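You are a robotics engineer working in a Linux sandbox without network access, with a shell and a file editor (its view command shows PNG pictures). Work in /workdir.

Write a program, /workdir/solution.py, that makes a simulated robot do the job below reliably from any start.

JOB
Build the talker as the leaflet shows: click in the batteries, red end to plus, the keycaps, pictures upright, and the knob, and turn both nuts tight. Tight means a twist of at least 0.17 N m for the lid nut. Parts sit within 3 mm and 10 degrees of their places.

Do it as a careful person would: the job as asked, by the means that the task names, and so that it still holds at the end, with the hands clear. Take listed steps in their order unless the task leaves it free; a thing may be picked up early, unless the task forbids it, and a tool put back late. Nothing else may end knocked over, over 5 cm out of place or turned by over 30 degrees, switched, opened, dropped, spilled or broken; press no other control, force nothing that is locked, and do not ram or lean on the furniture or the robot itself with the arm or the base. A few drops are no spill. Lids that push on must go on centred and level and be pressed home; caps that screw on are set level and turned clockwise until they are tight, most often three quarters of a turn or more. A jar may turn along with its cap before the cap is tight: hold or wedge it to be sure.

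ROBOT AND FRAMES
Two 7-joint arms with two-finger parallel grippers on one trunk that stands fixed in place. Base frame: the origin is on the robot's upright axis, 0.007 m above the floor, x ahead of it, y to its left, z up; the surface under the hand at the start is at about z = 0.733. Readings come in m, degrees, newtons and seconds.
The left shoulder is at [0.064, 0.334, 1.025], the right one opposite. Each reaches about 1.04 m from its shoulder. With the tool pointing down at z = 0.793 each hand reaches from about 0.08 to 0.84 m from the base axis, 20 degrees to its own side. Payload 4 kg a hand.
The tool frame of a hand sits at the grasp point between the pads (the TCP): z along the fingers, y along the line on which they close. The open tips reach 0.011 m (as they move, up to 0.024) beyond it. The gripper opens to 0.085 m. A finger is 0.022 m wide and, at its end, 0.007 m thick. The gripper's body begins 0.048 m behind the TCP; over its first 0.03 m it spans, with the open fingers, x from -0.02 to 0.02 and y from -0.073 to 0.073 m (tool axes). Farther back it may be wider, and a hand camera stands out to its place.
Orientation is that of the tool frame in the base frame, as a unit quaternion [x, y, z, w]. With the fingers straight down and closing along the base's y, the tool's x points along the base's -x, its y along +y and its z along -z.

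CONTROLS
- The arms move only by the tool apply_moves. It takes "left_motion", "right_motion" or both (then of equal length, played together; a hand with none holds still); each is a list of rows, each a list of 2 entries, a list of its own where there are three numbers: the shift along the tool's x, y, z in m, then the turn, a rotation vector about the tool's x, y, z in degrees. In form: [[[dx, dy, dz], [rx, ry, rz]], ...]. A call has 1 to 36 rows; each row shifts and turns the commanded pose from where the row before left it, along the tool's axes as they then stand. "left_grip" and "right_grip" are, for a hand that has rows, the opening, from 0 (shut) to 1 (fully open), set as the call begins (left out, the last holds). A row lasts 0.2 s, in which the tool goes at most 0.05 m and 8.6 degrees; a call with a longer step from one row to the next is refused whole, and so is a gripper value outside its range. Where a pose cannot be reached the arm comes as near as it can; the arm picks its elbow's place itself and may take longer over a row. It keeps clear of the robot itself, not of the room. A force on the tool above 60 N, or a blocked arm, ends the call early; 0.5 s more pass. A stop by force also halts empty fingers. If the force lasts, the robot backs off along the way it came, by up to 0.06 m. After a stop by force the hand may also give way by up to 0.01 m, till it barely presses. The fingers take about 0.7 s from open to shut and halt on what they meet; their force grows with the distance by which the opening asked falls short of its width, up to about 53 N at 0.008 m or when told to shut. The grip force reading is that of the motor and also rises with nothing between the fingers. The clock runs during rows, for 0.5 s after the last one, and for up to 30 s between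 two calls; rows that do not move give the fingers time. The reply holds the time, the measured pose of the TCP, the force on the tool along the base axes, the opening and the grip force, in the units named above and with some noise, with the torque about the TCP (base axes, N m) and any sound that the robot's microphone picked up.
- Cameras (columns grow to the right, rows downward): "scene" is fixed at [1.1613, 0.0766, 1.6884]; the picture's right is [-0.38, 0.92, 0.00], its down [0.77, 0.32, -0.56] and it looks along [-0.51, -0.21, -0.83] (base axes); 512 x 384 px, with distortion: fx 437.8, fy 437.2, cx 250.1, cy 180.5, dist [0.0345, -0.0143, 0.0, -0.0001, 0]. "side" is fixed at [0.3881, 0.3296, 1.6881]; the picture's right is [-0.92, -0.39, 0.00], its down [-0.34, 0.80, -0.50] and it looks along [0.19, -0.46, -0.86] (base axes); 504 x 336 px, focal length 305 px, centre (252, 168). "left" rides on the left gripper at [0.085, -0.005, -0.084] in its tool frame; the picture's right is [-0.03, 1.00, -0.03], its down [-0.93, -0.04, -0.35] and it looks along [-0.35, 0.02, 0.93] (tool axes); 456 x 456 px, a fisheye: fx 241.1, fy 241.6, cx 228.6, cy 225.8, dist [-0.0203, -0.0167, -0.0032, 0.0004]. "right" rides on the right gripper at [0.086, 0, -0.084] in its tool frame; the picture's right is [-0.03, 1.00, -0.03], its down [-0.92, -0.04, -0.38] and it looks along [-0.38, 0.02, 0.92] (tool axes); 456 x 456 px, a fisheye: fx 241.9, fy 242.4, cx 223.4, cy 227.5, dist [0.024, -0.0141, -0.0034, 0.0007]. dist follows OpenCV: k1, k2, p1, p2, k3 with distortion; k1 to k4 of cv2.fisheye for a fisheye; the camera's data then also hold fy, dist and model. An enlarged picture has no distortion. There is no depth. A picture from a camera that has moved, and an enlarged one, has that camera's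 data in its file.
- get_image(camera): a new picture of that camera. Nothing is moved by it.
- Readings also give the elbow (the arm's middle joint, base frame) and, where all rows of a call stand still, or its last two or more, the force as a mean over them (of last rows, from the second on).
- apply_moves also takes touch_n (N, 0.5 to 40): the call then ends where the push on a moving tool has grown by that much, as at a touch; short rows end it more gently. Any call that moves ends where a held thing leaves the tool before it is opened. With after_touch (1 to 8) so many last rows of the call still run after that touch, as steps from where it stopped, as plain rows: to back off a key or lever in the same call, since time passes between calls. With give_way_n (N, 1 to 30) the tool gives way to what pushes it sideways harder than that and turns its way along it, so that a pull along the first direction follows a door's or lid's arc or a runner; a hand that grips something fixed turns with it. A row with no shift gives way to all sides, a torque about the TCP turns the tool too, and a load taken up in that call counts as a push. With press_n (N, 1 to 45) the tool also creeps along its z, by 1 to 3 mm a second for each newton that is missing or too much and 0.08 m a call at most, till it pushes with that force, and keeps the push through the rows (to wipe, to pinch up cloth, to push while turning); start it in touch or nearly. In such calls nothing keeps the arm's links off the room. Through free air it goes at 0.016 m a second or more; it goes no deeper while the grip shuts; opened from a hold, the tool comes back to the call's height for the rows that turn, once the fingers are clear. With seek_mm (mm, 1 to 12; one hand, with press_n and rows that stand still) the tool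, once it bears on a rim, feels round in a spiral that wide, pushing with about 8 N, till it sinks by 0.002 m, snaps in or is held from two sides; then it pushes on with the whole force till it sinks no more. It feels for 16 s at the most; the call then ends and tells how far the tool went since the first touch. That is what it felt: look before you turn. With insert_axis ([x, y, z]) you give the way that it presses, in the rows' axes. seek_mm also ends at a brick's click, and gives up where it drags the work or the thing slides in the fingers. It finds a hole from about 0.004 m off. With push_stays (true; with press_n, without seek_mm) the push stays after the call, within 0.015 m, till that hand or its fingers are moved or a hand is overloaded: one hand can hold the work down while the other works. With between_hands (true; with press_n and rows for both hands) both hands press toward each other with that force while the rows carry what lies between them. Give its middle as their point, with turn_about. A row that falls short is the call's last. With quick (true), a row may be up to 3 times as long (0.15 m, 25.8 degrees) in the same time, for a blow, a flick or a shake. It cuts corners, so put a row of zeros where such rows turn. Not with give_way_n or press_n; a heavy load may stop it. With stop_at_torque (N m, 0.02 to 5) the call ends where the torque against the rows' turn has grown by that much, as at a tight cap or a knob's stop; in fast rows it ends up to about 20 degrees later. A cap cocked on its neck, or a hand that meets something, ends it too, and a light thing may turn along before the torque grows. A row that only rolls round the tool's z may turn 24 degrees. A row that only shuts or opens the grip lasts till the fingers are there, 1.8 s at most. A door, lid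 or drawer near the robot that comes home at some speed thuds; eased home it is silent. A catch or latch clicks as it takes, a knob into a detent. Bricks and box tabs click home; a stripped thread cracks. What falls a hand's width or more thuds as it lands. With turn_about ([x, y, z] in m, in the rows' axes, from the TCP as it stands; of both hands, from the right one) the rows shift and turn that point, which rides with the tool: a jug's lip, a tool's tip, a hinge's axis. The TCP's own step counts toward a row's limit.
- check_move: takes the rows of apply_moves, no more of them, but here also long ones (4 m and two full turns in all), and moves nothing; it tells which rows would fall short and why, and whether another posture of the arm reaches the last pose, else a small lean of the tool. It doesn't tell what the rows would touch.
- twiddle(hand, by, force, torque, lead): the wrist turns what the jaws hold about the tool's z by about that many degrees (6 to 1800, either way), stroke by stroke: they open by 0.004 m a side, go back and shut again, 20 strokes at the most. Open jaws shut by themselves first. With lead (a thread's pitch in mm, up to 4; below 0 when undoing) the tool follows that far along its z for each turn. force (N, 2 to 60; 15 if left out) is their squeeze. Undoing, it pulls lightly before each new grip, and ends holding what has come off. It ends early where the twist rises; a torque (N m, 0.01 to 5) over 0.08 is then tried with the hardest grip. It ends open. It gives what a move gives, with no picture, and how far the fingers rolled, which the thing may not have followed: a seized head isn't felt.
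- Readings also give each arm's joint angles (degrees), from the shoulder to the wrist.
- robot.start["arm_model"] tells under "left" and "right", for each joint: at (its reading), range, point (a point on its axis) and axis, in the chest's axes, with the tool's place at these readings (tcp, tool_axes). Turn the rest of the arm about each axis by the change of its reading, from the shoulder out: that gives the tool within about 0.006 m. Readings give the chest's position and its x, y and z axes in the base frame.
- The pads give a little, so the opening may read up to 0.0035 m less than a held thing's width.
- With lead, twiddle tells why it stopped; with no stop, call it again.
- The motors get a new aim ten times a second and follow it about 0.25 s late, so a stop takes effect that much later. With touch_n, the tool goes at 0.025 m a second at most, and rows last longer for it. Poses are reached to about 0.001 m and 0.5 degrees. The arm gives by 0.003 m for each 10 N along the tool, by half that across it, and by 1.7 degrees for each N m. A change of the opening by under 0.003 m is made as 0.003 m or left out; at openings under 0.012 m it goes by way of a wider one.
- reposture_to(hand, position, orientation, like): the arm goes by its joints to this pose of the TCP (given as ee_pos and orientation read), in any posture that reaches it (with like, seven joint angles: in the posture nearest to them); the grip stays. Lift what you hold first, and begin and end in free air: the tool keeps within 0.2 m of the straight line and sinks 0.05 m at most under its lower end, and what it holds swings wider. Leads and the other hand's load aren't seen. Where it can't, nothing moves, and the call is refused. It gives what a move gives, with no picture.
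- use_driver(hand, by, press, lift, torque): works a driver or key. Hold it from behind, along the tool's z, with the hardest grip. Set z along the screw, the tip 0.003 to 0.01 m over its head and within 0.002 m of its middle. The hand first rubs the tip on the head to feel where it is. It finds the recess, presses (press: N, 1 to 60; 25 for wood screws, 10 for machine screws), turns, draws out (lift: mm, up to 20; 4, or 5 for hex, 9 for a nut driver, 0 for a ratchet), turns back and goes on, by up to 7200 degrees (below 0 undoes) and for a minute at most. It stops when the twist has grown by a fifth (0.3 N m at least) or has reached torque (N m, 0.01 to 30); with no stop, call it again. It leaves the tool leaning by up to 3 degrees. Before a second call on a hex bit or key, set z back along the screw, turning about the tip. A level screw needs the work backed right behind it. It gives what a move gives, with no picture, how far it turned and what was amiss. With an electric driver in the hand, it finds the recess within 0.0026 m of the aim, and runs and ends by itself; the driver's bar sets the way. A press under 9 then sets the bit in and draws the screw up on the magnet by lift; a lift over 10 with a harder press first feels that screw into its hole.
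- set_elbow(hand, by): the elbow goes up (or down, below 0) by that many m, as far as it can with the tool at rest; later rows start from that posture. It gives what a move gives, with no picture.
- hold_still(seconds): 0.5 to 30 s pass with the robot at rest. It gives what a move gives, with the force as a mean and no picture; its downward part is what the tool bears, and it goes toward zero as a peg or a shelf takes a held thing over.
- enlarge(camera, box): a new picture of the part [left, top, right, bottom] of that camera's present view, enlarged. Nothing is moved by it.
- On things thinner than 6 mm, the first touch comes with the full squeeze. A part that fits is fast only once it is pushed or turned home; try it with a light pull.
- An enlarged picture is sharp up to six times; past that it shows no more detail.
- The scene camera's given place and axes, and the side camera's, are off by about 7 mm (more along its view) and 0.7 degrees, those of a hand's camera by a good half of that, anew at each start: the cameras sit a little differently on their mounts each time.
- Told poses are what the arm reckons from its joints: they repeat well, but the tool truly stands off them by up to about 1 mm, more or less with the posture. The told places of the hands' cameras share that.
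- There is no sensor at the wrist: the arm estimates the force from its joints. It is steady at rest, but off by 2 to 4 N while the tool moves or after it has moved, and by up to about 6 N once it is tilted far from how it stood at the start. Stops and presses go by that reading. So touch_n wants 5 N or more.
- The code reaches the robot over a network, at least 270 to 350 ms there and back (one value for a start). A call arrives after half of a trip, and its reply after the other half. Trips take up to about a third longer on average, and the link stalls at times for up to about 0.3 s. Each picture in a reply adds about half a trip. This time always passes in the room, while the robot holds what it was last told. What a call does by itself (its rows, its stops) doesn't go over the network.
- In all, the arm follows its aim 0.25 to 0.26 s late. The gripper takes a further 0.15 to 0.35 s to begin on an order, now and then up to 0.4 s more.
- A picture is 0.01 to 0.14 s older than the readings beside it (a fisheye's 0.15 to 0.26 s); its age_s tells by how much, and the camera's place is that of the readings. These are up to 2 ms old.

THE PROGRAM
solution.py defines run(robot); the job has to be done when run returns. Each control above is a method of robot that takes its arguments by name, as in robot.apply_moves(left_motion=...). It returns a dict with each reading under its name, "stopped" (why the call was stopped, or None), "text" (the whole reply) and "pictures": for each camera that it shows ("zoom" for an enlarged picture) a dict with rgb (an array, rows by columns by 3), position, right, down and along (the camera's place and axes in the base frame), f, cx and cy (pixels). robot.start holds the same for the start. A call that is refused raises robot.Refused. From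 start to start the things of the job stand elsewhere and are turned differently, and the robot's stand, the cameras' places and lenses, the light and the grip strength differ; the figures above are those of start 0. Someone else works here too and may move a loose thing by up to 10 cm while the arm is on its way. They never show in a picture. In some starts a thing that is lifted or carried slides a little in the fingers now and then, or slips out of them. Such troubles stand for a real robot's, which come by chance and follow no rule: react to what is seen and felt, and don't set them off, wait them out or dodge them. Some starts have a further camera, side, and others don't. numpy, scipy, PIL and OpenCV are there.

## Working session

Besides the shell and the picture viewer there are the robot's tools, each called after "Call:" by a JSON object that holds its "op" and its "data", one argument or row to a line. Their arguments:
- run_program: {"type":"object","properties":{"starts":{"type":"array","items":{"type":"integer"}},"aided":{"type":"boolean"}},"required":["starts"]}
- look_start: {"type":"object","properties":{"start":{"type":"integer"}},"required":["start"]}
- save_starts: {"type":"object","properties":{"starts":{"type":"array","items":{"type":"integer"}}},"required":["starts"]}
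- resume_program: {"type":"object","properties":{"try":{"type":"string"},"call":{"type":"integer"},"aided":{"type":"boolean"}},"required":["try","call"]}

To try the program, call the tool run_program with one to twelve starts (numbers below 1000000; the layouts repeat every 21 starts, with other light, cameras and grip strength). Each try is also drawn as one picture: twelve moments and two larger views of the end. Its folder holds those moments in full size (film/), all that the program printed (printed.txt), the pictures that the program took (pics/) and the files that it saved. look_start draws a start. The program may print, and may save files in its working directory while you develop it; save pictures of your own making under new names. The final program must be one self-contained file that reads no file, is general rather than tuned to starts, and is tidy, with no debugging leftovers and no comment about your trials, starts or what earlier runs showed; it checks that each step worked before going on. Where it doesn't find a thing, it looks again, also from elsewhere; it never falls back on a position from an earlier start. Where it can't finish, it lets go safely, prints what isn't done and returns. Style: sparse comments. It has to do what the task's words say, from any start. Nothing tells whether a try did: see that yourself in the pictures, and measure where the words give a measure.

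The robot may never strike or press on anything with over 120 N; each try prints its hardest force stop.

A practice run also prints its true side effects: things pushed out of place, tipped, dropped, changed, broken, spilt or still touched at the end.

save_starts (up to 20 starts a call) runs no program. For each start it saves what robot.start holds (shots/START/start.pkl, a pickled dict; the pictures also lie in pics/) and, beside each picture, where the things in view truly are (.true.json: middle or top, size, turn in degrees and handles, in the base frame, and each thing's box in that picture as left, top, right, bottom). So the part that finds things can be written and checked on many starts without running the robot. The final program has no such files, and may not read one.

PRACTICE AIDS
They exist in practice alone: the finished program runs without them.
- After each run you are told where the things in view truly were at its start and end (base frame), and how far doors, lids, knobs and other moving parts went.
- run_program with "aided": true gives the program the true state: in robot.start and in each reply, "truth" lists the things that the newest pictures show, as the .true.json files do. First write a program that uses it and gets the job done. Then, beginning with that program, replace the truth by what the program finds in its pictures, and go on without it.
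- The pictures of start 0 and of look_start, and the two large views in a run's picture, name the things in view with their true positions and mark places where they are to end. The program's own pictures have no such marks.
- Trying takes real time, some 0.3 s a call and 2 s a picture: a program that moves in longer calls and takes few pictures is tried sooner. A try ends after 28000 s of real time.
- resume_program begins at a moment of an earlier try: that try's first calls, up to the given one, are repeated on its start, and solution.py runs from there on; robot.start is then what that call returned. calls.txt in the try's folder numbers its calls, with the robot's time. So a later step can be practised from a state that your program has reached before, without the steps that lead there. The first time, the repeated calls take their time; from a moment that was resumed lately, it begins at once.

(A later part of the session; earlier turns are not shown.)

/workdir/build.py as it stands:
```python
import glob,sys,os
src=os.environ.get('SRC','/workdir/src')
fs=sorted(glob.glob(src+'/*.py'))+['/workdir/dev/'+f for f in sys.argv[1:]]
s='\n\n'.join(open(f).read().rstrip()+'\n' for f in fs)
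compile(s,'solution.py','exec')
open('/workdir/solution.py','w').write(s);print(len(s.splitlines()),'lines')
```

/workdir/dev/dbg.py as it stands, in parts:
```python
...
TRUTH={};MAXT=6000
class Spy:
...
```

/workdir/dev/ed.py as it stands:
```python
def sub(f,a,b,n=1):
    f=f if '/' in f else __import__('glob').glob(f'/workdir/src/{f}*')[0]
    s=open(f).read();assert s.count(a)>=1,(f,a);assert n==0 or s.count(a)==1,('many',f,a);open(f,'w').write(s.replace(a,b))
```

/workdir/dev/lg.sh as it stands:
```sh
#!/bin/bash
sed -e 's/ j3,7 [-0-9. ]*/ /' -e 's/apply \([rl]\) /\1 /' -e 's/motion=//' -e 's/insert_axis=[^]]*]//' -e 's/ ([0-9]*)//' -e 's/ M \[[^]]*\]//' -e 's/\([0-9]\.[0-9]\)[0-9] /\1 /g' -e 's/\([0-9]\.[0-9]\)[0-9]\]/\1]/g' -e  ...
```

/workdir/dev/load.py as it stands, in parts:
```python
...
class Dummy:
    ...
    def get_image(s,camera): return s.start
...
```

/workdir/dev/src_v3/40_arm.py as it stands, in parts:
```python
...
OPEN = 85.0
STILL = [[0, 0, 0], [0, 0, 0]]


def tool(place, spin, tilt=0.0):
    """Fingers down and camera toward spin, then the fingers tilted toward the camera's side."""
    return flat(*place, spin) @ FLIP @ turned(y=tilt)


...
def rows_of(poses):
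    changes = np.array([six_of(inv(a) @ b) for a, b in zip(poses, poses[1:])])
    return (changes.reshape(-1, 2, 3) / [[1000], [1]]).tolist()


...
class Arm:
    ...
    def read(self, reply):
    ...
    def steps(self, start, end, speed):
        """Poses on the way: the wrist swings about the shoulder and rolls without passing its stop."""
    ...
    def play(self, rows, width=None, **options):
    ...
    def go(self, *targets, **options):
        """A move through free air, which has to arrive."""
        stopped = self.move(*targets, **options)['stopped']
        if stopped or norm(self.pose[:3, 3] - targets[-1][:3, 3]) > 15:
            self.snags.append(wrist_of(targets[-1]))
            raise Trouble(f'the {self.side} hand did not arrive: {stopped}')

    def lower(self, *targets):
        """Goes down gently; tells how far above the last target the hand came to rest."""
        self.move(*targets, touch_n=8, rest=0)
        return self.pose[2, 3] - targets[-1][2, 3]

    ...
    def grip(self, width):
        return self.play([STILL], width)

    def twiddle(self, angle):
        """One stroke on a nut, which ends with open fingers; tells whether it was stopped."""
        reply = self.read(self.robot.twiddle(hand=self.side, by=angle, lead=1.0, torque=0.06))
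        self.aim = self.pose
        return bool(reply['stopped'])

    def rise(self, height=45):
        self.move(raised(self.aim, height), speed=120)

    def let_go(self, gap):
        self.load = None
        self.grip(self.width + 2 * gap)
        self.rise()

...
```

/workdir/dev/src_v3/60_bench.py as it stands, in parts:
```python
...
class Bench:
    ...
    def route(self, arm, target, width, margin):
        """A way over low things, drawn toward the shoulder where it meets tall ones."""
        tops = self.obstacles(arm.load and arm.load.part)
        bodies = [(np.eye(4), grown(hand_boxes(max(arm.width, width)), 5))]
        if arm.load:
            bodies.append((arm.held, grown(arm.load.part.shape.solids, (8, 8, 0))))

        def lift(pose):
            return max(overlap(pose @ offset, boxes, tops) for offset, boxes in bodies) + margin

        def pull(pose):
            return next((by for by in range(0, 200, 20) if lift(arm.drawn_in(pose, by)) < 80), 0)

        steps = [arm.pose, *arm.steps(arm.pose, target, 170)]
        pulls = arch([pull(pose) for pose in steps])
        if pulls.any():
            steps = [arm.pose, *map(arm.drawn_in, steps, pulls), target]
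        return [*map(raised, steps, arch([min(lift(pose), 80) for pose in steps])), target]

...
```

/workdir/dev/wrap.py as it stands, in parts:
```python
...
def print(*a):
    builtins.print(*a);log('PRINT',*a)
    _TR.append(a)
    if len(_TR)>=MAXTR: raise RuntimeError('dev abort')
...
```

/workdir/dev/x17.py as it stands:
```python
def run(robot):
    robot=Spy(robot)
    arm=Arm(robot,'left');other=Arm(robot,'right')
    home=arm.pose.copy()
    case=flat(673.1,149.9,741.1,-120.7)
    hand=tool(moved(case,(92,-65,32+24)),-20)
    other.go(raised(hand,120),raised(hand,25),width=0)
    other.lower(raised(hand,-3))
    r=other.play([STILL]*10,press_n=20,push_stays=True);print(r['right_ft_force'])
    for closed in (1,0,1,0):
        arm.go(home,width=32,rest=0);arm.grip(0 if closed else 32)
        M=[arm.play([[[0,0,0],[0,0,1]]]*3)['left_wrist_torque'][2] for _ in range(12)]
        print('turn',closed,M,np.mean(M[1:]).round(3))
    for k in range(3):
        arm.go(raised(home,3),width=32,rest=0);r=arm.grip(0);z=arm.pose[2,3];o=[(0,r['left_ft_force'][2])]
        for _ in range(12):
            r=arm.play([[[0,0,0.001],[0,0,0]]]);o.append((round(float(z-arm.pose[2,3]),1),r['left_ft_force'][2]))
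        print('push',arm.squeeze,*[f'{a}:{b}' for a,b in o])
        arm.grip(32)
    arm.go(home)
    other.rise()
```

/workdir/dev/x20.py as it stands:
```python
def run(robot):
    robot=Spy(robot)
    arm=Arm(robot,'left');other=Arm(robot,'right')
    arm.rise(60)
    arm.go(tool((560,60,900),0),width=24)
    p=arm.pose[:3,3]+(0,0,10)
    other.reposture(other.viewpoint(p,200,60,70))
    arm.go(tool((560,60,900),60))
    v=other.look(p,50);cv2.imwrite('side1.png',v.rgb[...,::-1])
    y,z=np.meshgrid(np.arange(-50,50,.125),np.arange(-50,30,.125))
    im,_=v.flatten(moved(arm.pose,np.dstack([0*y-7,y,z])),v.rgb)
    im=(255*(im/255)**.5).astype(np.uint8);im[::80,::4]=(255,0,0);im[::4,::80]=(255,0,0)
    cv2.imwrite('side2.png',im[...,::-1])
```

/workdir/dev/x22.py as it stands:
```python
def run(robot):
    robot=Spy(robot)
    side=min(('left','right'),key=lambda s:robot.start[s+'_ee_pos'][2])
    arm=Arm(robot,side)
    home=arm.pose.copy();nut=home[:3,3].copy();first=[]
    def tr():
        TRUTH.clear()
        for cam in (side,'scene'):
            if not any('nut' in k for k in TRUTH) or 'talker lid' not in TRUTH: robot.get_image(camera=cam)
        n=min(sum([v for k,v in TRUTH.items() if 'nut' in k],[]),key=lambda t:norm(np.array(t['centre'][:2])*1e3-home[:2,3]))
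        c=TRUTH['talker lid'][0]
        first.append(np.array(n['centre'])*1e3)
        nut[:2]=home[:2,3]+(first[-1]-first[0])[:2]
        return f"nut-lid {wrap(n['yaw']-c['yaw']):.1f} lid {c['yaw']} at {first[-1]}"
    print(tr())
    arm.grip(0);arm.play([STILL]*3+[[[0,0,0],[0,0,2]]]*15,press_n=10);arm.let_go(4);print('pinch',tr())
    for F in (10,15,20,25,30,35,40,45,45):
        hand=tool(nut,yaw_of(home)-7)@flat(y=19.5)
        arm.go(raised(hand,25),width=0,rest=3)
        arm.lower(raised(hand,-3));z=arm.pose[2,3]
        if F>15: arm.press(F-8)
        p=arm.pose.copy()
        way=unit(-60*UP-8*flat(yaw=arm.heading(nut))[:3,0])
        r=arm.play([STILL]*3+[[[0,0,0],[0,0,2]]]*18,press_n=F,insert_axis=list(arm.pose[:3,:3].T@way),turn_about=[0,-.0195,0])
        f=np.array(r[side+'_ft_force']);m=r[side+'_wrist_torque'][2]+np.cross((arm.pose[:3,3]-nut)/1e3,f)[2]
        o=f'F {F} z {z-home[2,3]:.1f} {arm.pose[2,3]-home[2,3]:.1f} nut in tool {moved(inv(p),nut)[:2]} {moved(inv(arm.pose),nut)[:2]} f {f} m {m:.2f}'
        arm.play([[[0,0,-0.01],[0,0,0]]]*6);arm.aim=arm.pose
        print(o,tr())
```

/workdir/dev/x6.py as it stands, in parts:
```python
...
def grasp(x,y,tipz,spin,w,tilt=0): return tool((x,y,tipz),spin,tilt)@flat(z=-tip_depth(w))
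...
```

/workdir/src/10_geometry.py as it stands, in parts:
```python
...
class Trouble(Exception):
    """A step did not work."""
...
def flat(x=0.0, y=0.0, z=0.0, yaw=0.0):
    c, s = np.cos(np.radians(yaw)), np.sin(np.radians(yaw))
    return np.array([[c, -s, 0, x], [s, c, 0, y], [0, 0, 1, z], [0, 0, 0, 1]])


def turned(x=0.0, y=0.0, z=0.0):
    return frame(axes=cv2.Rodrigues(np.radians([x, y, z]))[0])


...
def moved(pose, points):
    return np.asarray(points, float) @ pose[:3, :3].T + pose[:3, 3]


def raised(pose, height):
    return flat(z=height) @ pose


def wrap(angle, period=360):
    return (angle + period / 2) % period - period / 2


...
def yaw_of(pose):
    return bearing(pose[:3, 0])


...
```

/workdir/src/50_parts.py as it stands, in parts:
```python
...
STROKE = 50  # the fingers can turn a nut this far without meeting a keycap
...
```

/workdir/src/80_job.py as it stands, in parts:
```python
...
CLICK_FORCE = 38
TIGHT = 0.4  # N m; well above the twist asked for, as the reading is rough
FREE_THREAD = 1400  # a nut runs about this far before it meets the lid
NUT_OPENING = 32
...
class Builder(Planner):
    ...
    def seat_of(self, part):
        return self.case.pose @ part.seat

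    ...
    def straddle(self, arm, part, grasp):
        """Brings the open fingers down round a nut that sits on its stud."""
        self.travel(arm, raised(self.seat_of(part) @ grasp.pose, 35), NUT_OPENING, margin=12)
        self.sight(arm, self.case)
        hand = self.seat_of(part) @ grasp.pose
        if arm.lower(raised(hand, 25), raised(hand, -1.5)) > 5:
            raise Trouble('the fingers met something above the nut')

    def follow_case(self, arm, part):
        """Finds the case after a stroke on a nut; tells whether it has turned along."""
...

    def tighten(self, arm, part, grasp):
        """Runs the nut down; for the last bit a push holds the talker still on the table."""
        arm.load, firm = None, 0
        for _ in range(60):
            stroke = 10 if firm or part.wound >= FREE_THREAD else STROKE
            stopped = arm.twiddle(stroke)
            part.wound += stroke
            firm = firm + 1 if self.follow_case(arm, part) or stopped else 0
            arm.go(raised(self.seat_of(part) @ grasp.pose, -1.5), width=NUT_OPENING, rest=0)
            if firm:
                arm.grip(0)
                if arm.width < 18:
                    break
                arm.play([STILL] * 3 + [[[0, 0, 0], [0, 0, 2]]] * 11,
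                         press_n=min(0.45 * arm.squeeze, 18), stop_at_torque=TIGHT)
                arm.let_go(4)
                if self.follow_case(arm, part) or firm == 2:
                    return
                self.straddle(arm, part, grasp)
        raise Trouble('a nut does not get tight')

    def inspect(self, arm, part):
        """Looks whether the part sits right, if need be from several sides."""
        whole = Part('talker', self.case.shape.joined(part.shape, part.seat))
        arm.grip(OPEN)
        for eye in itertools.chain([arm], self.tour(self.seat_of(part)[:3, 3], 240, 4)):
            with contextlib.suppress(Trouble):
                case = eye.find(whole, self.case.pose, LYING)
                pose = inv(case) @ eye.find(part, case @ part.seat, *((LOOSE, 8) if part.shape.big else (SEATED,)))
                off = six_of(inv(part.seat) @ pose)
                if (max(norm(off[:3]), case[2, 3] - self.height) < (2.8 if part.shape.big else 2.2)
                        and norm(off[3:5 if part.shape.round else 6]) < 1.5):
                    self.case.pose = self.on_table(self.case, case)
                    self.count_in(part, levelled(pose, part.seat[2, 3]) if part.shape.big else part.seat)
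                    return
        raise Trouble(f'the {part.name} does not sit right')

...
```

```bash
cd /workdir; dev/lg.sh 040 11 | grep -B4 -A1 "stop_at_torque" | cut -c1-170 | head -7; cat > dev/x23.py <<'E'
def run(robot):
    robot=Spy(robot)
    side=min(('left','right'),key=lambda s:robot.start[s+'_ee_pos'][2])
    arm=Arm(robot,side)
    home=arm.pose.copy()
    def tr():
        TRUTH.clear()
        for cam in (side,'scene'):
            if not any('nut' in k for k in TRUTH) or 'talker lid' not in TRUTH: robot.get_image(camera=cam)
        n=min(sum([v for k,v in TRUTH.items() if 'nut' in k],[]),key=lambda t:norm(np.array(t['centre'][:2])*1e3-home[:2,3]))
        c=TRUTH['talker lid'][0]
        return f"nut-lid {wrap(n['yaw']-c['yaw']):.0f} lid {c['yaw']}"
    print(tr())
    arm.grip(0);arm.play([STILL]*8,press_n=25)
    for k in range(22):
        r=arm.play([[[0,0,0],[0,0,1.5]]]);m=r[side+'_wrist_torque'][2]
        print(f'{wrap(yaw_of(home)-yaw_of(arm.pose)):.1f} M {m} Fz {r[side+"_ft_force"][2]}',tr(),r.get('heard') or '')
        if m>0.8: break
    arm.aim=arm.pose;arm.let_go(4);print(tr())
E
python3 build.py dbg.py x23.py
```

```text
318 858.9 twidd r by=10 lead=1.0 torque=0.0 [600.2 37.0 801.8 y-54.6 t0.3] F [-1.0 -0.1 -0.3] w 34.0 0.1 {'stopped': 'the twist at the wrist rose to the torque asked for'
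 fit85 other q=0.7 [649.3 -41.7 742.3 y-64.9 t0.0] d [-1.4 0.0 0.1 0. -0. 0.4]
320 861.3 r 2 grip=0.376 [599.5 38.3 801.4 y-40.7 t0.1] F [0.1 -1.0 1.7] w 31.2 0.1 
321 862.9 r 1 grip=0.0 [599.9 38.0 802.1 y-40.8 t0.1] F [0.6 -1.6 2.5] w 24.0 83.6 
322 866.6 r press_n=18 stop_at_torque=0.4 14 [599.7 37.8 802.1 y-49.6 t0.0] F [-1.0 -0.1 0.4] w 24.0 83.9 {'stopped': 'stopped in row 9 (right hand): the torque grew by t
323 868.1 r 1 grip=0.376 [600.0 38.2 801.9 y-49.6 t0.0] F [0.7 -0.1 1.2] w 32.0 0.0 
--
1825 lines
```

Call:
{"op": "resume_program", "data": {
  "try": "040_start11",
  "call": 320,
  "aided": true
}}

```text
start 11: the program ran to its end; ended at 904 s after 51 calls; force stops 0; side effects: none; picture: runs/061_start11/film.png
truly, at the start (base frame, m): talker case middle [0.708, -0.071, 0.763], turned -90.0 degrees; speaker middle [0.84, -0.136, 0.752], turned -94.0 degrees; switch board middle [0.76, -0.471, 0.752], turned -159.0 degrees; talker lid middle [0.867, 0.31, 0.761], turned 71.0 degrees; battery middle [0.632, -0.214, 0.749], turned -173.0 degrees; battery middle [0.696, -0.244, 0.749], turned 15.0 degrees; more keycap middle [0.707, 0.367, 0.75], turned -5.0 degrees; drink keycap middle [0.479, -0.475, 0.75], turned -23.0 degrees; eat keycap middle [0.668, 0.182, 0.75], turned -102.0 degrees; yes keycap middle [0.618, -0.376, 0.75], turned 28.0 degrees; no keycap middle [0.542, -0.112, 0.75], turned -62.0 degrees; help keycap middle [0.538, -0.344, 0.75], turned -91.0 degrees; lid nut middle [0.684, -0.386, 0.748], turned -145.0 degrees; lid nut middle [0.519, -0.406, 0.748], turned 173.0 degrees; volume knob middle [0.749, 0.159, 0.751], turned 97.0 degrees; battery rest middle [0.546, -0.2, 0.746], turned -86.0 degrees
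truly, at the end (base frame, m): talker case middle [0.651, -0.041, 0.763], turned -66.0 degrees; speaker middle [0.672, 0.055, 0.758], turned -26.0 degrees; switch board middle [0.623, -0.053, 0.763], turned -67.0 degrees; talker lid middle [0.651, -0.042, 0.774], turned -66.0 degrees; battery middle [0.693, 0.007, 0.759], turned -66.0 degrees; battery middle [0.715, -0.045, 0.759], turned -68.0 degrees; more keycap middle [0.625, 0.006, 0.774], turned -67.0 degrees; drink keycap middle [0.646, -0.044, 0.774], turned -67.0 degrees; eat keycap middle [0.667, -0.093, 0.774], turned -67.0 degrees; yes keycap middle [0.579, -0.014, 0.774], turned -65.0 degrees; no keycap middle [0.6, -0.063, 0.774], turned -67.0 degrees; help keycap middle [0.622, -0.113, 0.774], turned -67.0 degrees; lid nut middle [0.602, 0.04, 0.781], turned 148.0 degrees; lid nut middle [0.519, -0.406, 0.748], turned 173.0 degrees; volume knob middle [0.749, 0.159, 0.751], turned 97.0 degrees; battery rest middle [0.546, -0.2, 0.746], turned -86.0 degrees
nut-lid -120 lid -65.0
0.9 M 0.33 Fz 25.8 nut-lid -121 lid -65.0 
2.7 M 0.08 Fz 24.1 nut-lid -123 lid -65.0 
3.9 M 0.34 Fz 23.4 nut-lid -124 lid -65.0 
5.4 M 0.35 Fz 25.1 nut-lid -126 lid -65.0 
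6.9 M 0.39 Fz 24.7 nut-lid -127 lid -65.0 
8.6 M 0.4 Fz 26.0 nut-lid -129 lid -65.0 
9.7 M 0.23 Fz 23.8 nut-lid -130 lid -65.0 
11.5 M 0.44 Fz 25.4 nut-lid -132 lid -65.0 
12.8 M 0.41 Fz 26.2 nut-lid -133 lid -65.0 
14.3 M 0.53 Fz 21.8 nut-lid -134 lid -65.0 
15.7 M 0.61 Fz 21.6 nut-lid -135 lid -65.0 
17.3 M 0.63 Fz 26.2 nut-lid -137 lid -65.0 
18.4 M 0.67 Fz 21.5 nut-lid -138 lid -65.0 
20.2 M 0.62 Fz 25.7 nut-lid -138 lid -66.0 
21.6 M 0.48 Fz 20.6 nut-lid -139 lid -66.0 
23.1 M 0.05 Fz 22.6 nut-lid -140 lid -66.0 
24.6 M 0.5 Fz 25.5 nut-lid -142 lid -66.0 
25.8 M 0.55 Fz 19.8 nut-lid -142 lid -66.0 
27.4 M 0.41 Fz 18.9 nut-lid -143 lid -66.0 
28.9 M 0.65 Fz 19.4 nut-lid -144 lid -66.0 
30.3 M 0.41 Fz 21.4 nut-lid -145 lid -66.0 
32.0 M 0.77 Fz 21.6 nut-lid -146 lid -66.0 
nut-lid -146 lid -66.0
```

```bash
cd /workdir; cat > dev/x24.py <<'E'
def run(robot):
    robot=Spy(robot)
    side='right'
    arm=Arm(robot,side);other=Arm(robot,'left')
    home=arm.pose.copy()
    def tr():
        TRUTH.clear()
        for cam in (side,'scene'):
            if not any('nut' in k for k in TRUTH) or 'talker lid' not in TRUTH: robot.get_image(camera=cam)
        n=min(sum([v for k,v in TRUTH.items() if 'nut' in k],[]),key=lambda t:norm(np.array(t['centre'][:2])*1e3-home[:2,3]))
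        c=TRUTH['talker lid'][0]
        return f"adv {-wrap(n['yaw']-c['yaw']+120):.0f} lid {c['yaw']}"
    case=flat(649.3,-41.7,742.3,-64.9)
    hand=tool(moved(case,(60,72,32+24)),-50,15)
    other.go(raised(hand,120),raised(hand,25),width=0)
    other.lower(raised(hand,-3))
    r=other.play([STILL]*10,press_n=30,push_stays=True);print(r['left_ft_force'])
    arm.go(home@flat(yaw=-20),width=32)
    print('open',[arm.play([[[0,0,0],[0,0,1]]]*2)[side+'_wrist_torque'][2] for k in range(10)])
    arm.aim=arm.pose
    for k in range(40):
        if k==20: arm.aim=arm.pose;arm.go(home)
        arm.grip(0)
        r=arm.play([[[0,0,0],[0,0,1]]]*(2 if k<20 else 4));m=r[side+'_wrist_torque'][2]
        m1=robot.hold_still(seconds=1)[side+'_wrist_torque'][2]
        m2=arm.grip(32)[side+'_wrist_torque'][2]
        print(f'M {m} {m1} {m2} d {m1-m2:.2f}',tr(),r.get('heard') or '')
    arm.aim=arm.pose;arm.let_go(4);other.rise()
E
python3 build.py dbg.py x24.py
```

```text
1834 lines
```

Call:
{"op": "resume_program", "data": {
  "try": "040_start11",
  "call": 320,
  "aided": true
}}

```text
start 11: the program crashed; ended at 865 s after 3 calls; force stops 0; side effects: none; picture: runs/062_start11/film.png
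truly, at the start (base frame, m): talker case middle [0.708, -0.071, 0.763], turned -90.0 degrees; speaker middle [0.84, -0.136, 0.752], turned -94.0 degrees; switch board middle [0.76, -0.471, 0.752], turned -159.0 degrees; talker lid middle [0.867, 0.31, 0.761], turned 71.0 degrees; battery middle [0.632, -0.214, 0.749], turned -173.0 degrees; battery middle [0.696, -0.244, 0.749], turned 15.0 degrees; more keycap middle [0.707, 0.367, 0.75], turned -5.0 degrees; drink keycap middle [0.479, -0.475, 0.75], turned -23.0 degrees; eat keycap middle [0.668, 0.182, 0.75], turned -102.0 degrees; yes keycap middle [0.618, -0.376, 0.75], turned 28.0 degrees; no keycap middle [0.542, -0.112, 0.75], turned -62.0 degrees; help keycap middle [0.538, -0.344, 0.75], turned -91.0 degrees; lid nut middle [0.684, -0.386, 0.748], turned -145.0 degrees; lid nut middle [0.519, -0.406, 0.748], turned 173.0 degrees; volume knob middle [0.749, 0.159, 0.751], turned 97.0 degrees; battery rest middle [0.546, -0.2, 0.746], turned -86.0 degrees
truly, at the end (base frame, m): talker case middle [0.65, -0.042, 0.763], turned -65.0 degrees; talker lid middle [0.65, -0.042, 0.774], turned -65.0 degrees; more keycap middle [0.623, 0.005, 0.774], turned -65.0 degrees; drink keycap middle [0.646, -0.045, 0.774], turned -65.0 degrees; eat keycap middle [0.668, -0.094, 0.774], turned -66.0 degrees; yes keycap middle [0.578, -0.016, 0.774], turned -64.0 degrees; no keycap middle [0.6, -0.065, 0.774], turned -66.0 degrees; help keycap middle [0.623, -0.114, 0.774], turned -65.0 degrees; lid nut middle [0.6, 0.038, 0.781], turned 175.0 degrees; lid nut middle [0.519, -0.406, 0.748], turned 173.0 degrees; volume knob middle [0.749, 0.159, 0.751], turned 97.0 degrees; battery rest middle [0.546, -0.2, 0.746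], turned -86.0 degrees; leaflet middle [1.014, -0.046, 0.875], turned -100.0 degrees
Traceback (most recent call last):
  File "solution.py", line 1821, in run
    other.go(raised(hand,120),raised(hand,25),width=0)
    ~~~~~~~~^^^^^^^^^^^^^^^^^^^^^^^^^^^^^^^^^^^^^^^^^^
  File "solution.py", line 844, in go
    raise Trouble(f'the {self.side} hand did not arrive: {stopped}')
<run_path>.Trouble: the left hand did not arrive: None
```

```bash
cd /workdir; python3 - <<'E'
s=open('dev/x24.py').read()
s=s.replace("side='right'","side='left'").replace("other=Arm(robot,'left')","other=Arm(robot,'right')").replace("home=arm.pose.copy()","home=other.pose.copy();other.rise(60)")
s=s.replace("(60,72,32+24)),-50,15)","(92,-65,32+24)),-20)")
s=s.replace("    arm.go(home@flat(yaw=-20),width=32)\n","    arm.go(raised(home,120),raised(home,25),width=32)\n").replace("    arm.aim=arm.pose\n    for k","    arm.aim=arm.pose;arm.go(raised(home,25));arm.lower(home)\n    for k")
s=s.replace("range(40)","range(32)")
open('dev/x24.py','w').write(s)
E
python3 build.py dbg.py x24.py
```

```text
1834 lines
```

Call:
{"op": "resume_program", "data": {
  "try": "040_start11",
  "call": 320,
  "aided": true
}}

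```text
start 11: the program ran to its end; ended at 1121 s after 183 calls; force stops 0; side effects: none; picture: runs/063_start11/film.png
truly, at the start (base frame, m): talker case middle [0.708, -0.071, 0.763], turned -90.0 degrees; speaker middle [0.84, -0.136, 0.752], turned -94.0 degrees; switch board middle [0.76, -0.471, 0.752], turned -159.0 degrees; talker lid middle [0.867, 0.31, 0.761], turned 71.0 degrees; battery middle [0.632, -0.214, 0.749], turned -173.0 degrees; battery middle [0.696, -0.244, 0.749], turned 15.0 degrees; more keycap middle [0.707, 0.367, 0.75], turned -5.0 degrees; drink keycap middle [0.479, -0.475, 0.75], turned -23.0 degrees; eat keycap middle [0.668, 0.182, 0.75], turned -102.0 degrees; yes keycap middle [0.618, -0.376, 0.75], turned 28.0 degrees; no keycap middle [0.542, -0.112, 0.75], turned -62.0 degrees; help keycap middle [0.538, -0.344, 0.75], turned -91.0 degrees; lid nut middle [0.684, -0.386, 0.748], turned -145.0 degrees; lid nut middle [0.519, -0.406, 0.748], turned 173.0 degrees; volume knob middle [0.749, 0.159, 0.751], turned 97.0 degrees; battery rest middle [0.546, -0.2, 0.746], turned -86.0 degrees
truly, at the end (base frame, m): talker case middle [0.654, -0.04, 0.763], turned -65.0 degrees; talker lid middle [0.654, -0.04, 0.774], turned -65.0 degrees; more keycap middle [0.626, 0.006, 0.774], turned -65.0 degrees; drink keycap middle [0.649, -0.043, 0.774], turned -65.0 degrees; eat keycap middle [0.672, -0.092, 0.774], turned -65.0 degrees; yes keycap middle [0.581, -0.015, 0.774], turned -63.0 degrees; no keycap middle [0.604, -0.064, 0.774], turned -65.0 degrees; help keycap middle [0.627, -0.113, 0.774], turned -65.0 degrees; lid nut middle [0.603, 0.04, 0.781], turned 160.0 degrees; lid nut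 middle [0.519, -0.406, 0.748], turned 173.0 degrees; volume knob middle [0.749, 0.159, 0.751], turned 97.0 degrees; battery rest middle [0.546, -0.2, 0.746], turned -86.0 degrees; leaflet middle [1.014, -0.046, 0.875], turned -100.0 degrees
[3.0, 0.0, 0.0]
open [-0.14, -0.12, 0.0, -0.3, -0.2, -0.04, -0.11, -0.06, -0.08, -0.06]
M 0.13 0.1 -0.16 d 0.26 adv 3 lid -64.0 
M -0.14 -0.13 -0.22 d 0.09 adv 5 lid -64.0 
M 0.11 -0.01 -0.2 d 0.19 adv 6 lid -64.0 
M 0.18 0.06 -0.15 d 0.21 adv 8 lid -64.0 
M 0.13 0.14 -0.06 d 0.20 adv 10 lid -64.0 
M 0.38 0.2 -0.12 d 0.32 adv 12 lid -64.0 
M 0.58 0.49 -0.17 d 0.66 adv 12 lid -64.0 
M 0.66 0.48 0.13 d 0.35 adv 13 lid -64.0 
M 0.68 0.5 -0.02 d 0.52 adv 13 lid -64.0 
M 0.69 0.5 -0.27 d 0.77 adv 14 lid -64.0 
M 0.84 -0.08 -0.16 d 0.08 adv 15 lid -64.0 
M 0.97 0.75 -0.05 d 0.80 adv 15 lid -64.0 
M 0.77 0.44 -0.06 d 0.50 adv 16 lid -64.0 
M 0.61 0.69 -0.17 d 0.86 adv 16 lid -64.0 
M 0.78 0.59 -0.26 d 0.85 adv 15 lid -64.0 
M 0.8 0.57 0.06 d 0.51 adv 15 lid -64.0 
M 1.07 0.87 -0.22 d 1.09 adv 16 lid -64.0 
M 1.06 0.89 -0.13 d 1.02 adv 16 lid -64.0 
M 0.82 0.54 -0.27 d 0.81 adv 15 lid -64.0 
M 0.96 0.75 -0.15 d 0.90 adv 15 lid -64.0 
M 1.11 0.59 -0.13 d 0.72 adv 16 lid -64.0 
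M 1.12 0.98 -0.12 d 1.10 adv 16 lid -64.0 
M 1.13 0.96 -0.13 d 1.09 adv 16 lid -64.0 
M 0.99 0.81 -0.26 d 1.07 adv 16 lid -64.0 
M 0.98 0.82 -0.11 d 0.93 adv 16 lid -64.0 
M 1.0 0.6 -0.24 d 0.84 adv 16 lid -64.0 
M 1.36 0.97 -0.01 d 0.98 adv 16 lid -64.0 
M 1.13 1.04 -0.2 d 1.24 adv 16 lid -64.0 
M 1.2 0.91 -0.09 d 1.00 adv 16 lid -64.0 
M 1.09 0.73 -0.19 d 0.92 adv 16 lid -64.0 
M 1.09 0.76 -0.23 d 0.99 adv 15 lid -65.0 
M 1.1 0.83 -0.31 d 1.14 adv 15 lid -65.0
```

```bash
cd /workdir; python3 - <<'E'
s=open('dev/x22.py').read()
a="    arm.grip(0);arm.play([STILL]*3+[[[0,0,0],[0,0,2]]]*15,press_n=10);arm.let_go(4);print('pinch',tr())\n"
s=s.replace(a,"""    if side=='right':
        for k in range(8):
            arm.go(home,width=32);arm.grip(0);m0=arm.play([STILL]*8,press_n=25)[side+'_wrist_torque'][2]
            r=arm.play([[[0,0,0],[0,0,1]]]*6);m=r[side+'_wrist_torque'][2]
            a=tr()
            arm.play([STILL]*8,press_n=1);arm.grip(32);print(m0,m,a[:23],tr(),r.get('heard'))
        return
""")
s=s.replace("(10,15,20,25,30,35,40,45,45)","(6,10,15,20,25,30,38,45)")
s=s.replace("        print(o,tr())\n","        print(F,f,round(m,2),tr())\n    home[:2,3]=nut[:2];arm.go(raised(home,25),width=32,rest=3);arm.lower(home)\n"+a)
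open('dev/x25.py','w').write(s)
E
python3 build.py dbg.py x25.py
```

```text
1842 lines
```

Call:
{"op": "resume_program", "data": {
  "try": "040_start11",
  "call": 320,
  "aided": true
}}

```text
start 11: the program ran to its end; ended at 961 s after 66 calls; force stops 0; side effects: none; picture: runs/064_start11/film.png
truly, at the start (base frame, m): talker case middle [0.708, -0.071, 0.763], turned -90.0 degrees; speaker middle [0.84, -0.136, 0.752], turned -94.0 degrees; switch board middle [0.76, -0.471, 0.752], turned -159.0 degrees; talker lid middle [0.867, 0.31, 0.761], turned 71.0 degrees; battery middle [0.632, -0.214, 0.749], turned -173.0 degrees; battery middle [0.696, -0.244, 0.749], turned 15.0 degrees; more keycap middle [0.707, 0.367, 0.75], turned -5.0 degrees; drink keycap middle [0.479, -0.475, 0.75], turned -23.0 degrees; eat keycap middle [0.668, 0.182, 0.75], turned -102.0 degrees; yes keycap middle [0.618, -0.376, 0.75], turned 28.0 degrees; no keycap middle [0.542, -0.112, 0.75], turned -62.0 degrees; help keycap middle [0.538, -0.344, 0.75], turned -91.0 degrees; lid nut middle [0.684, -0.386, 0.748], turned -145.0 degrees; lid nut middle [0.519, -0.406, 0.748], turned 173.0 degrees; volume knob middle [0.749, 0.159, 0.751], turned 97.0 degrees; battery rest middle [0.546, -0.2, 0.746], turned -86.0 degrees
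truly, at the end (base frame, m): talker case middle [0.635, -0.051, 0.763], turned -76.0 degrees; talker lid middle [0.635, -0.051, 0.774], turned -76.0 degrees; more keycap middle [0.617, 0.0, 0.774], turned -76.0 degrees; drink keycap middle [0.63, -0.053, 0.774], turned -76.0 degrees; eat keycap middle [0.643, -0.105, 0.774], turned -76.0 degrees; yes keycap middle [0.568, -0.012, 0.774], turned -74.0 degrees; no keycap middle [0.582, -0.065, 0.774], turned -76.0 degrees; help keycap middle [0.595, -0.117, 0.774], turned -76.0 degrees; lid nut middle [0.6, 0.037, 0.781], turned 131.0 degrees; lid nut middle [0.519, -0.406, 0.748], turned 173.0 degrees; volume knob middle [0.749, 0.159, 0.751], turned 97.0 degrees; battery rest middle [0.54, -0.202, 0.746], turned -81.0 degrees; leaflet middle [1.014, -0.046, 0.875], turned -100.0 degrees
nut-lid -120.0 lid -65.0 at [600.  38. 781.]
0.05 0.12 nut-lid -126.0 lid -65. nut-lid -126.0 lid -65.0 at [600.  38. 781.] None
-0.02 0.02 nut-lid -131.0 lid -65. nut-lid -131.0 lid -65.0 at [600.  38. 781.] None
0.12 0.09 nut-lid -137.0 lid -65. nut-lid -137.0 lid -65.0 at [600.  38. 781.] None
-0.08 0.66 nut-lid -140.0 lid -67. nut-lid -140.0 lid -67.0 at [601.  39. 781.] None
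-0.11 0.54 nut-lid -145.0 lid -67. nut-lid -145.0 lid -68.0 at [600.  38. 781.] None
0.18 0.75 nut-lid -147.0 lid -70. nut-lid -147.0 lid -71.0 at [600.  38. 781.] None
-0.13 0.79 nut-lid -151.0 lid -72. nut-lid -151.0 lid -73.0 at [600.  37. 781.] None
-0.36 0.74 nut-lid -153.0 lid -75. nut-lid -153.0 lid -76.0 at [600.  37. 781.] None
```

Call:
{"op": "resume_program", "data": {
  "try": "040_start9",
  "call": 344,
  "aided": true
}}

```text
start 9: the program ran to its end; ended at 998 s after 54 calls; force stops 0; side effects: none; picture: runs/065_start9/film.png
truly, at the start (base frame, m): talker case middle [0.698, 0.161, 0.768], turned -94.0 degrees; speaker middle [0.526, 0.577, 0.757], turned 114.0 degrees; switch board middle [0.881, -0.101, 0.756], turned -80.0 degrees; talker lid middle [0.644, 0.411, 0.766], turned -179.0 degrees; battery middle [0.566, 0.036, 0.754], turned -33.0 degrees; battery middle [0.711, -0.114, 0.754], turned 176.0 degrees; more keycap middle [0.592, -0.141, 0.755], turned -2.0 degrees; drink keycap middle [0.478, 0.506, 0.755], turned -78.0 degrees; eat keycap middle [0.676, 0.006, 0.755], turned -67.0 degrees; yes keycap middle [0.706, -0.295, 0.755], turned 97.0 degrees; no keycap middle [0.597, 0.604, 0.755], turned -133.0 degrees; help keycap middle [0.524, 0.205, 0.755], turned 108.0 degrees; lid nut middle [0.633, -0.235, 0.753], turned 141.0 degrees; lid nut middle [0.51, 0.32, 0.753], turned 139.0 degrees; volume knob middle [0.774, -0.065, 0.755], turned -158.0 degrees; battery rest middle [0.613, -0.043, 0.751], turned -77.0 degrees
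truly, at the end (base frame, m): talker case middle [0.695, 0.162, 0.768], turned -93.0 degrees; talker lid middle [0.695, 0.161, 0.779], turned -93.0 degrees; more keycap middle [0.693, 0.216, 0.779], turned -93.0 degrees; drink keycap middle [0.69, 0.162, 0.779], turned -93.0 degrees; eat keycap middle [0.687, 0.108, 0.779], turned -93.0 degrees; yes keycap middle [0.643, 0.219, 0.779], turned -93.0 degrees; no keycap middle [0.64, 0.165, 0.779], turned -93.0 degrees; help keycap middle [0.637, 0.111, 0.779], turned -93.0 degrees; lid nut middle [0.688, 0.256, 0.786], turned 60.0 degrees; lid nut middle [0.51, 0.32, 0.753], turned 139.0 degrees; volume knob middle [0.774, -0.065, 0.755], turned -158.0 degrees; leaflet middle [0.99, 0.253, 0.879], turned -71.0 degrees; battery rest middle [0.613, -0.043, 0.751], turned -77.0 degrees
nut-lid 166.0 lid -93.0 at [689. 256. 786.]
6 [0.7 0.  6.4] 0.1 nut-lid 165.0 lid -92.0 at [685. 256. 786.]
10 [-1.3 -7.  10.2] 0.14 nut-lid 163.0 lid -92.0 at [685. 256. 786.]
15 [-2.7 -5.7 15. ] 0.14 nut-lid 161.0 lid -92.0 at [685. 256. 786.]
20 [-2.7 -5.8 20.4] 0.19 nut-lid 159.0 lid -92.0 at [686. 256. 786.]
25 [-5.1 -6.2 25.4] 0.32 nut-lid 157.0 lid -92.0 at [686. 256. 786.]
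30 [-7.1 -4.7 29.3] 0.25 nut-lid 156.0 lid -93.0 at [686. 256. 786.]
38 [-8.6 -5.8 39.1] 0.25 nut-lid 156.0 lid -93.0 at [687. 256. 786.]
45 [-12.8  -4.6  47.6] 0.22 nut-lid 153.0 lid -93.0 at [688. 256. 786.]
pinch nut-lid 153.0 lid -93.0 at [688. 256. 786.]
```

```bash
cd /workdir; cat > dev/x26.py <<'E'
class Lab:
    def __init__(s,robot):
        s.robot=robot;s.side=min(('left','right'),key=lambda k:robot.start[k+'_ee_pos'][2])
        s.arm=Arm(robot,s.side);s.home=s.arm.pose.copy();s.h0=s.home.copy();s.first=None;s.tr()
    def tr(s):
        TRUTH.clear()
        for cam in (s.side,'scene'):
            if not any('nut' in k for k in TRUTH) or 'talker lid' not in TRUTH: s.robot.get_image(camera=cam)
        n=min(sum([v for k,v in TRUTH.items() if 'nut' in k],[]),key=lambda t:norm(np.array(t['centre'][:2])*1e3-s.home[:2,3]))
        c=TRUTH['talker lid'][0];now=np.r_[np.array(n['centre'][:2])*1e3,c['yaw']-n['yaw'],c['yaw']]
        if s.first is None: s.first=now
        d=now-s.first;s.home[:2,3]=s.h0[:2,3]+d[:2]
        return f"adv {wrap(d[2]):.0f} (lid {d[3]:.0f} xy {d[0]:.0f} {d[1]:.0f})"
    def at(s,pose,w=32):
        a=s.arm;a.aim=a.pose
        a.play([[[0,0,-0.01],[0,0,0]]]*5);a.aim=a.pose
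        a.go(raised(pose,22),width=w,rest=3);a.lower(pose)
    def reset(s):
        s.at(s.home@flat(yaw=25));s.arm.grip(0);s.arm.play([STILL]*3+[[[0,0,0],[0,0,-2]]]*7,press_n=6);s.arm.grip(32)
        return s.tr()
def roll(a,n): return [[[0,0,0],[0,0,a]]]*n
E
cat > dev/x27.py <<'E'
def run(robot):
    L=Lab(Spy(robot));a=L.arm
    def v1(): L.at(L.home);a.grip(0);a.play([STILL]*3+roll(2,20),press_n=10)
    def v2(): L.at(L.home);a.grip(0);a.play([STILL]*8,press_n=16);a.play(roll(23,2))
    def v3(): L.at(L.home,26);a.play([STILL]*8,press_n=8);a.play(roll(8,6),0)
    def v4():
        L.at(L.home);a.grip(0);a.play([STILL]*10,press_n=40);a.play([[[0,0.005,0],[0,0,0]]]);r=a.play(roll(2,20));print(r['left_ft_force'])
    def v5():
        L.at(L.home);a.grip(0);a.play([STILL]*3+roll(2,8),press_n=6);p=a.pose
        a.play(rows_of([p@flat(z=22,yaw=3*k)@turned(x=2.5*k)@flat(z=-22) for k in range(9)]));print(a.width,a.squeeze)
    def v6(): L.at(L.home);a.grip(0);a.play(roll(23,2))
    for v in (v1,v2,v3,v4,v5,v6):
        o=[]
        for k in range(2 if v is not v6 else 1): v();a.grip(32);o.append(L.tr())
        print(v.__name__,*o,'reset',L.reset())
E
python3 build.py dbg.py x26.py x27.py
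```

```text
1844 lines
```

Call:
{"op": "resume_program", "data": {
  "try": "040_start9",
  "call": 344,
  "aided": true
}}

```text
start 9: the program ran to its end; ended at 1112 s after 129 calls; force stops 0; side effects: none; picture: runs/066_start9/film.png
truly, at the start (base frame, m): talker case middle [0.698, 0.161, 0.768], turned -94.0 degrees; speaker middle [0.526, 0.577, 0.757], turned 114.0 degrees; switch board middle [0.881, -0.101, 0.756], turned -80.0 degrees; talker lid middle [0.644, 0.411, 0.766], turned -179.0 degrees; battery middle [0.566, 0.036, 0.754], turned -33.0 degrees; battery middle [0.711, -0.114, 0.754], turned 176.0 degrees; more keycap middle [0.592, -0.141, 0.755], turned -2.0 degrees; drink keycap middle [0.478, 0.506, 0.755], turned -78.0 degrees; eat keycap middle [0.676, 0.006, 0.755], turned -67.0 degrees; yes keycap middle [0.706, -0.295, 0.755], turned 97.0 degrees; no keycap middle [0.597, 0.604, 0.755], turned -133.0 degrees; help keycap middle [0.524, 0.205, 0.755], turned 108.0 degrees; lid nut middle [0.633, -0.235, 0.753], turned 141.0 degrees; lid nut middle [0.51, 0.32, 0.753], turned 139.0 degrees; volume knob middle [0.774, -0.065, 0.755], turned -158.0 degrees; battery rest middle [0.613, -0.043, 0.751], turned -77.0 degrees
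truly, at the end (base frame, m): talker case middle [0.711, 0.161, 0.768], turned -101.0 degrees; switch board middle [0.682, 0.167, 0.768], turned -101.0 degrees; talker lid middle [0.711, 0.16, 0.779], turned -101.0 degrees; more keycap middle [0.717, 0.215, 0.779], turned -102.0 degrees; drink keycap middle [0.706, 0.162, 0.779], turned -101.0 degrees; eat keycap middle [0.696, 0.109, 0.779], turned -101.0 degrees; yes keycap middle [0.668, 0.224, 0.779], turned -101.0 degrees; no keycap middle [0.657, 0.171, 0.779], turned -101.0 degrees; help keycap middle [0.647, 0.118, 0.779], turned -101.0 degrees; lid nut middle [0.717, 0.256, 0.786], turned 36.0 degrees; lid nut middle [0.51, 0.32, 0.753], turned 139.0 degrees; volume knob middle [0.774, -0.065, 0.755], turned -158.0 degrees; leaflet middle [0.99, 0.253, 0.879], turned -71.0 degrees; battery rest middle [0.613, -0.043, 0.751], turned -77.0 degrees
v1 adv 15 (lid 0 xy 0 1) adv 16 (lid 0 xy 0 1) reset adv 16 (lid 0 xy 0 1)
v2 adv 25 (lid 0 xy 1 1) adv 27 (lid -1 xy 1 1) reset adv 27 (lid -1 xy 1 1)
v3 adv 28 (lid -1 xy 1 1) adv 29 (lid -1 xy 1 1) reset adv 29 (lid -1 xy 1 1)
[-6.7, -4.5, 37.4]
[-12.0, -5.3, 38.0]
v4 adv 29 (lid -1 xy 2 1) adv 30 (lid 0 xy 1 2) reset adv 30 (lid 0 xy 1 2)
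0.0 21.2
2.4 18.9
v5 adv 30 (lid -4 xy 15 1) adv 29 (lid -8 xy 28 0) reset adv 29 (lid -8 xy 28 0)
v6 adv 29 (lid -8 xy 28 0) reset adv 29 (lid -8 xy 28 0)
```

```bash
cd /workdir; cat > dev/x27.py <<'E'
def run(robot):
    L=Lab(Spy(robot));a=L.arm
    def stroke(P,rows,w=0,**k):
        L.at(L.home);a.grip(w);z=a.pose[2,3];m0=a.play([STILL]*8,press_n=P)[a.side+'_wrist_torque'][2];y=yaw_of(a.pose)
        r=a.play(rows,**k);o=f"P{P} g{a.squeeze} {rows[0][1][2]}x{len(rows)} turn {wrap(y-yaw_of(a.pose)):.0f} sank {z-a.pose[2,3]:.1f} M {m0} {r[a.side+'_wrist_torque'][2]} {'STOP' if r['stopped'] else ''} {r.get('heard') or ''}"
        a.aim=a.pose;a.play([STILL]*8,press_n=1);a.grip(32);print(o,L.tr())
    if a.side=='right':
        stroke(18,roll(2,17),stop_at_torque=.6)
        for k in range(3): stroke(45,roll(2,5))
        return
    stroke(12,roll(2,17),22)
    for rows in (roll(12,1),roll(12,1),roll(16,1),roll(16,1),roll(23,1),roll(23,1),roll(23,1),roll(23,2)): stroke(20,rows,22)
    stroke(20,roll(-23,1));stroke(20,roll(-23,1))
E
python3 build.py dbg.py x26.py x27.py
```

```text
1842 lines
```

Call:
{"op": "resume_program", "data": {
  "try": "040_start9",
  "call": 344,
  "aided": true
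}}

```text
start 9: the program ran to its end; ended at 1053 s after 101 calls; force stops 0; side effects: talker more is still touched; picture: runs/067_start9/film.png
truly, at the start (base frame, m): talker case middle [0.698, 0.161, 0.768], turned -94.0 degrees; speaker middle [0.526, 0.577, 0.757], turned 114.0 degrees; switch board middle [0.881, -0.101, 0.756], turned -80.0 degrees; talker lid middle [0.644, 0.411, 0.766], turned -179.0 degrees; battery middle [0.566, 0.036, 0.754], turned -33.0 degrees; battery middle [0.711, -0.114, 0.754], turned 176.0 degrees; more keycap middle [0.592, -0.141, 0.755], turned -2.0 degrees; drink keycap middle [0.478, 0.506, 0.755], turned -78.0 degrees; eat keycap middle [0.676, 0.006, 0.755], turned -67.0 degrees; yes keycap middle [0.706, -0.295, 0.755], turned 97.0 degrees; no keycap middle [0.597, 0.604, 0.755], turned -133.0 degrees; help keycap middle [0.524, 0.205, 0.755], turned 108.0 degrees; lid nut middle [0.633, -0.235, 0.753], turned 141.0 degrees; lid nut middle [0.51, 0.32, 0.753], turned 139.0 degrees; volume knob middle [0.774, -0.065, 0.755], turned -158.0 degrees; battery rest middle [0.613, -0.043, 0.751], turned -77.0 degrees
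truly, at the end (base frame, m): talker case middle [0.697, 0.163, 0.768], turned -94.0 degrees; switch board middle [0.667, 0.164, 0.768], turned -94.0 degrees; talker lid middle [0.697, 0.162, 0.779], turned -94.0 degrees; more keycap middle [0.696, 0.217, 0.779], turned -94.0 degrees; drink keycap middle [0.692, 0.163, 0.779], turned -94.0 degrees; eat keycap middle [0.689, 0.109, 0.779], turned -93.0 degrees; yes keycap middle [0.646, 0.22, 0.779], turned -94.0 degrees; no keycap middle [0.642, 0.166, 0.779], turned -94.0 degrees; help keycap middle [0.639, 0.112, 0.779], turned -93.0 degrees; lid nut middle [0.692, 0.257, 0.786], turned 60.0 degrees; lid nut middle [0.51, 0.32, 0.753], turned 139.0 degrees; volume knob middle [0.774, -0.065, 0.755], turned -158.0 degrees; leaflet middle [0.99, 0.253, 0.879], turned -71.0 degrees; battery rest middle [0.613, -0.043, 0.751], turned -77.0 degrees
P12 g16.1 2x17 turn 34 sank 2.9 M 0.21 0.11   adv 11 (lid -1 xy 0 1)
P20 g16.2 12x1 turn 12 sank 3.6 M 0.0 0.29   adv 12 (lid -1 xy 0 1)
P20 g16.1 12x1 turn 12 sank 2.9 M 0.18 0.27   adv 12 (lid -1 xy 1 1)
P20 g15.6 16x1 turn 16 sank 2.5 M 0.18 0.27   adv 15 (lid -1 xy 1 1)
P20 g15.8 16x1 turn 16 sank 3.2 M -0.02 0.09   adv 15 (lid -1 xy 1 1)
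P20 g16.0 23x1 turn 23 sank 3.3 M 0.07 0.04   adv 19 (lid -1 xy 2 1)
P20 g15.9 23x1 turn 23 sank 3.1 M 0.15 0.19   adv 20 (lid -1 xy 2 1)
P20 g15.8 23x1 turn 23 sank 3.5 M 0.23 0.14   adv 21 (lid -1 xy 3 1)
P20 g16.5 23x2 turn 46 sank 3.6 M 0.22 0.08   adv 21 (lid -1 xy 3 1)
P20 g26.7 -23x1 turn -23 sank 3.4 M 0.09 -0.2   adv 21 (lid -1 xy 3 1)
P20 g27.5 -23x1 turn -22 sank 2.8 M 0.33 -0.15   adv 12 (lid -1 xy 3 1)
```

Call:
{"op": "resume_program", "data": {
  "try": "040_start11",
  "call": 320,
  "aided": true
}}

```text
start 11: the simulator could not run this start; take another
```

```bash
cd /workdir; cp -r src dev/src_v4; cd dev; python3 - <<'E'
from ed import sub
import re
s=open('/workdir/src/80_job.py').read()
a=s.index('    def tighten(self');b=s.index('    def inspect(self')
s=s[:a]+'''    def run_down(self, arm, part, grasp):
        for _ in range(60):
            stroke = 10 if part.wound >= FREE_THREAD else STROKE
            stopped = arm.twiddle(stroke)
            part.wound += stroke
            firm = self.follow_case(arm, part) or stopped
            arm.go(raised(self.seat_of(part) @ grasp.pose, -1.5), width=NUT_OPENING, rest=0)
            if firm:
                return
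        raise Trouble('a nut does not meet the lid')

    def tighten(self, arm, part, grasp):
        arm.load = None
        self.run_down(arm, part, grasp)
        for _ in range(3):
            slick = arm.wrench()
            dragged = self.follow_case(arm, part)
            self.straddle(arm, part, grasp)
            if dragged or not slick:
                break
        stopped = arm.twiddle(8)
        arm.rise()
        if not (self.follow_case(arm, part) or stopped):
            raise Trouble('a nut is still loose')

'''+s[b:]
s=s.replace("TIGHT = 0.4  # N m; well above the twist asked for, as the reading is rough\n","")
open('/workdir/src/80_job.py','w').write(s)
sub('40',"STILL = [[0, 0, 0], [0, 0, 0]]\n","""STILL = [[0, 0, 0], [0, 0, 0]]
TIGHT = 0.6  # N m; well above the twist asked for, as the reading is rough
HOLD_DOWN = 22  # N; pads that bear this push on a nut also bear a twist of 0.26 N m
""")
sub('40',"    def rise(self, height=45):",'''    def wrench(self):
        """A hard stroke on a nut, with a push that holds the work still. Tells whether the pads
        slid under that push; such pads pass on more twist in a brisk stroke."""
        self.grip(0)
        if self.width < 18:
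            raise Trouble('the fingers missed the nut')
        height = self.pose[2, 3]
        self.play([STILL] * 10, press_n=HOLD_DOWN)
        slick = self.pose[2, 3] < height - 1.2
        rows = [[[0, 0, 0], [0, 0, angle]] for angle in ([23] if slick else [2] * 19)]
        self.play(rows, press_n=HOLD_DOWN, stop_at_torque=TIGHT)
        self.let_go(4)
        return slick

    def rise(self, height=45):''')
sub('60',"arm.steps(arm.pose, target, 170)","arm.steps(arm.pose, target, 100 if arm.load else 170)")
E
cd ..; cat > dev/x27.py <<'E'
def run(robot):
    L=Lab(Spy(robot));a=L.arm
    for k in range(3):
        y=yaw_of(a.pose);s=a.wrench();print(s,'turn',round(wrap(y-yaw_of(a.pose))),L.tr())
        if k<2: a.go(raised(L.home,22),width=32);a.lower(L.home)
E
python3 build.py dbg.py x26.py x27.py
```

```text
1853 lines
```

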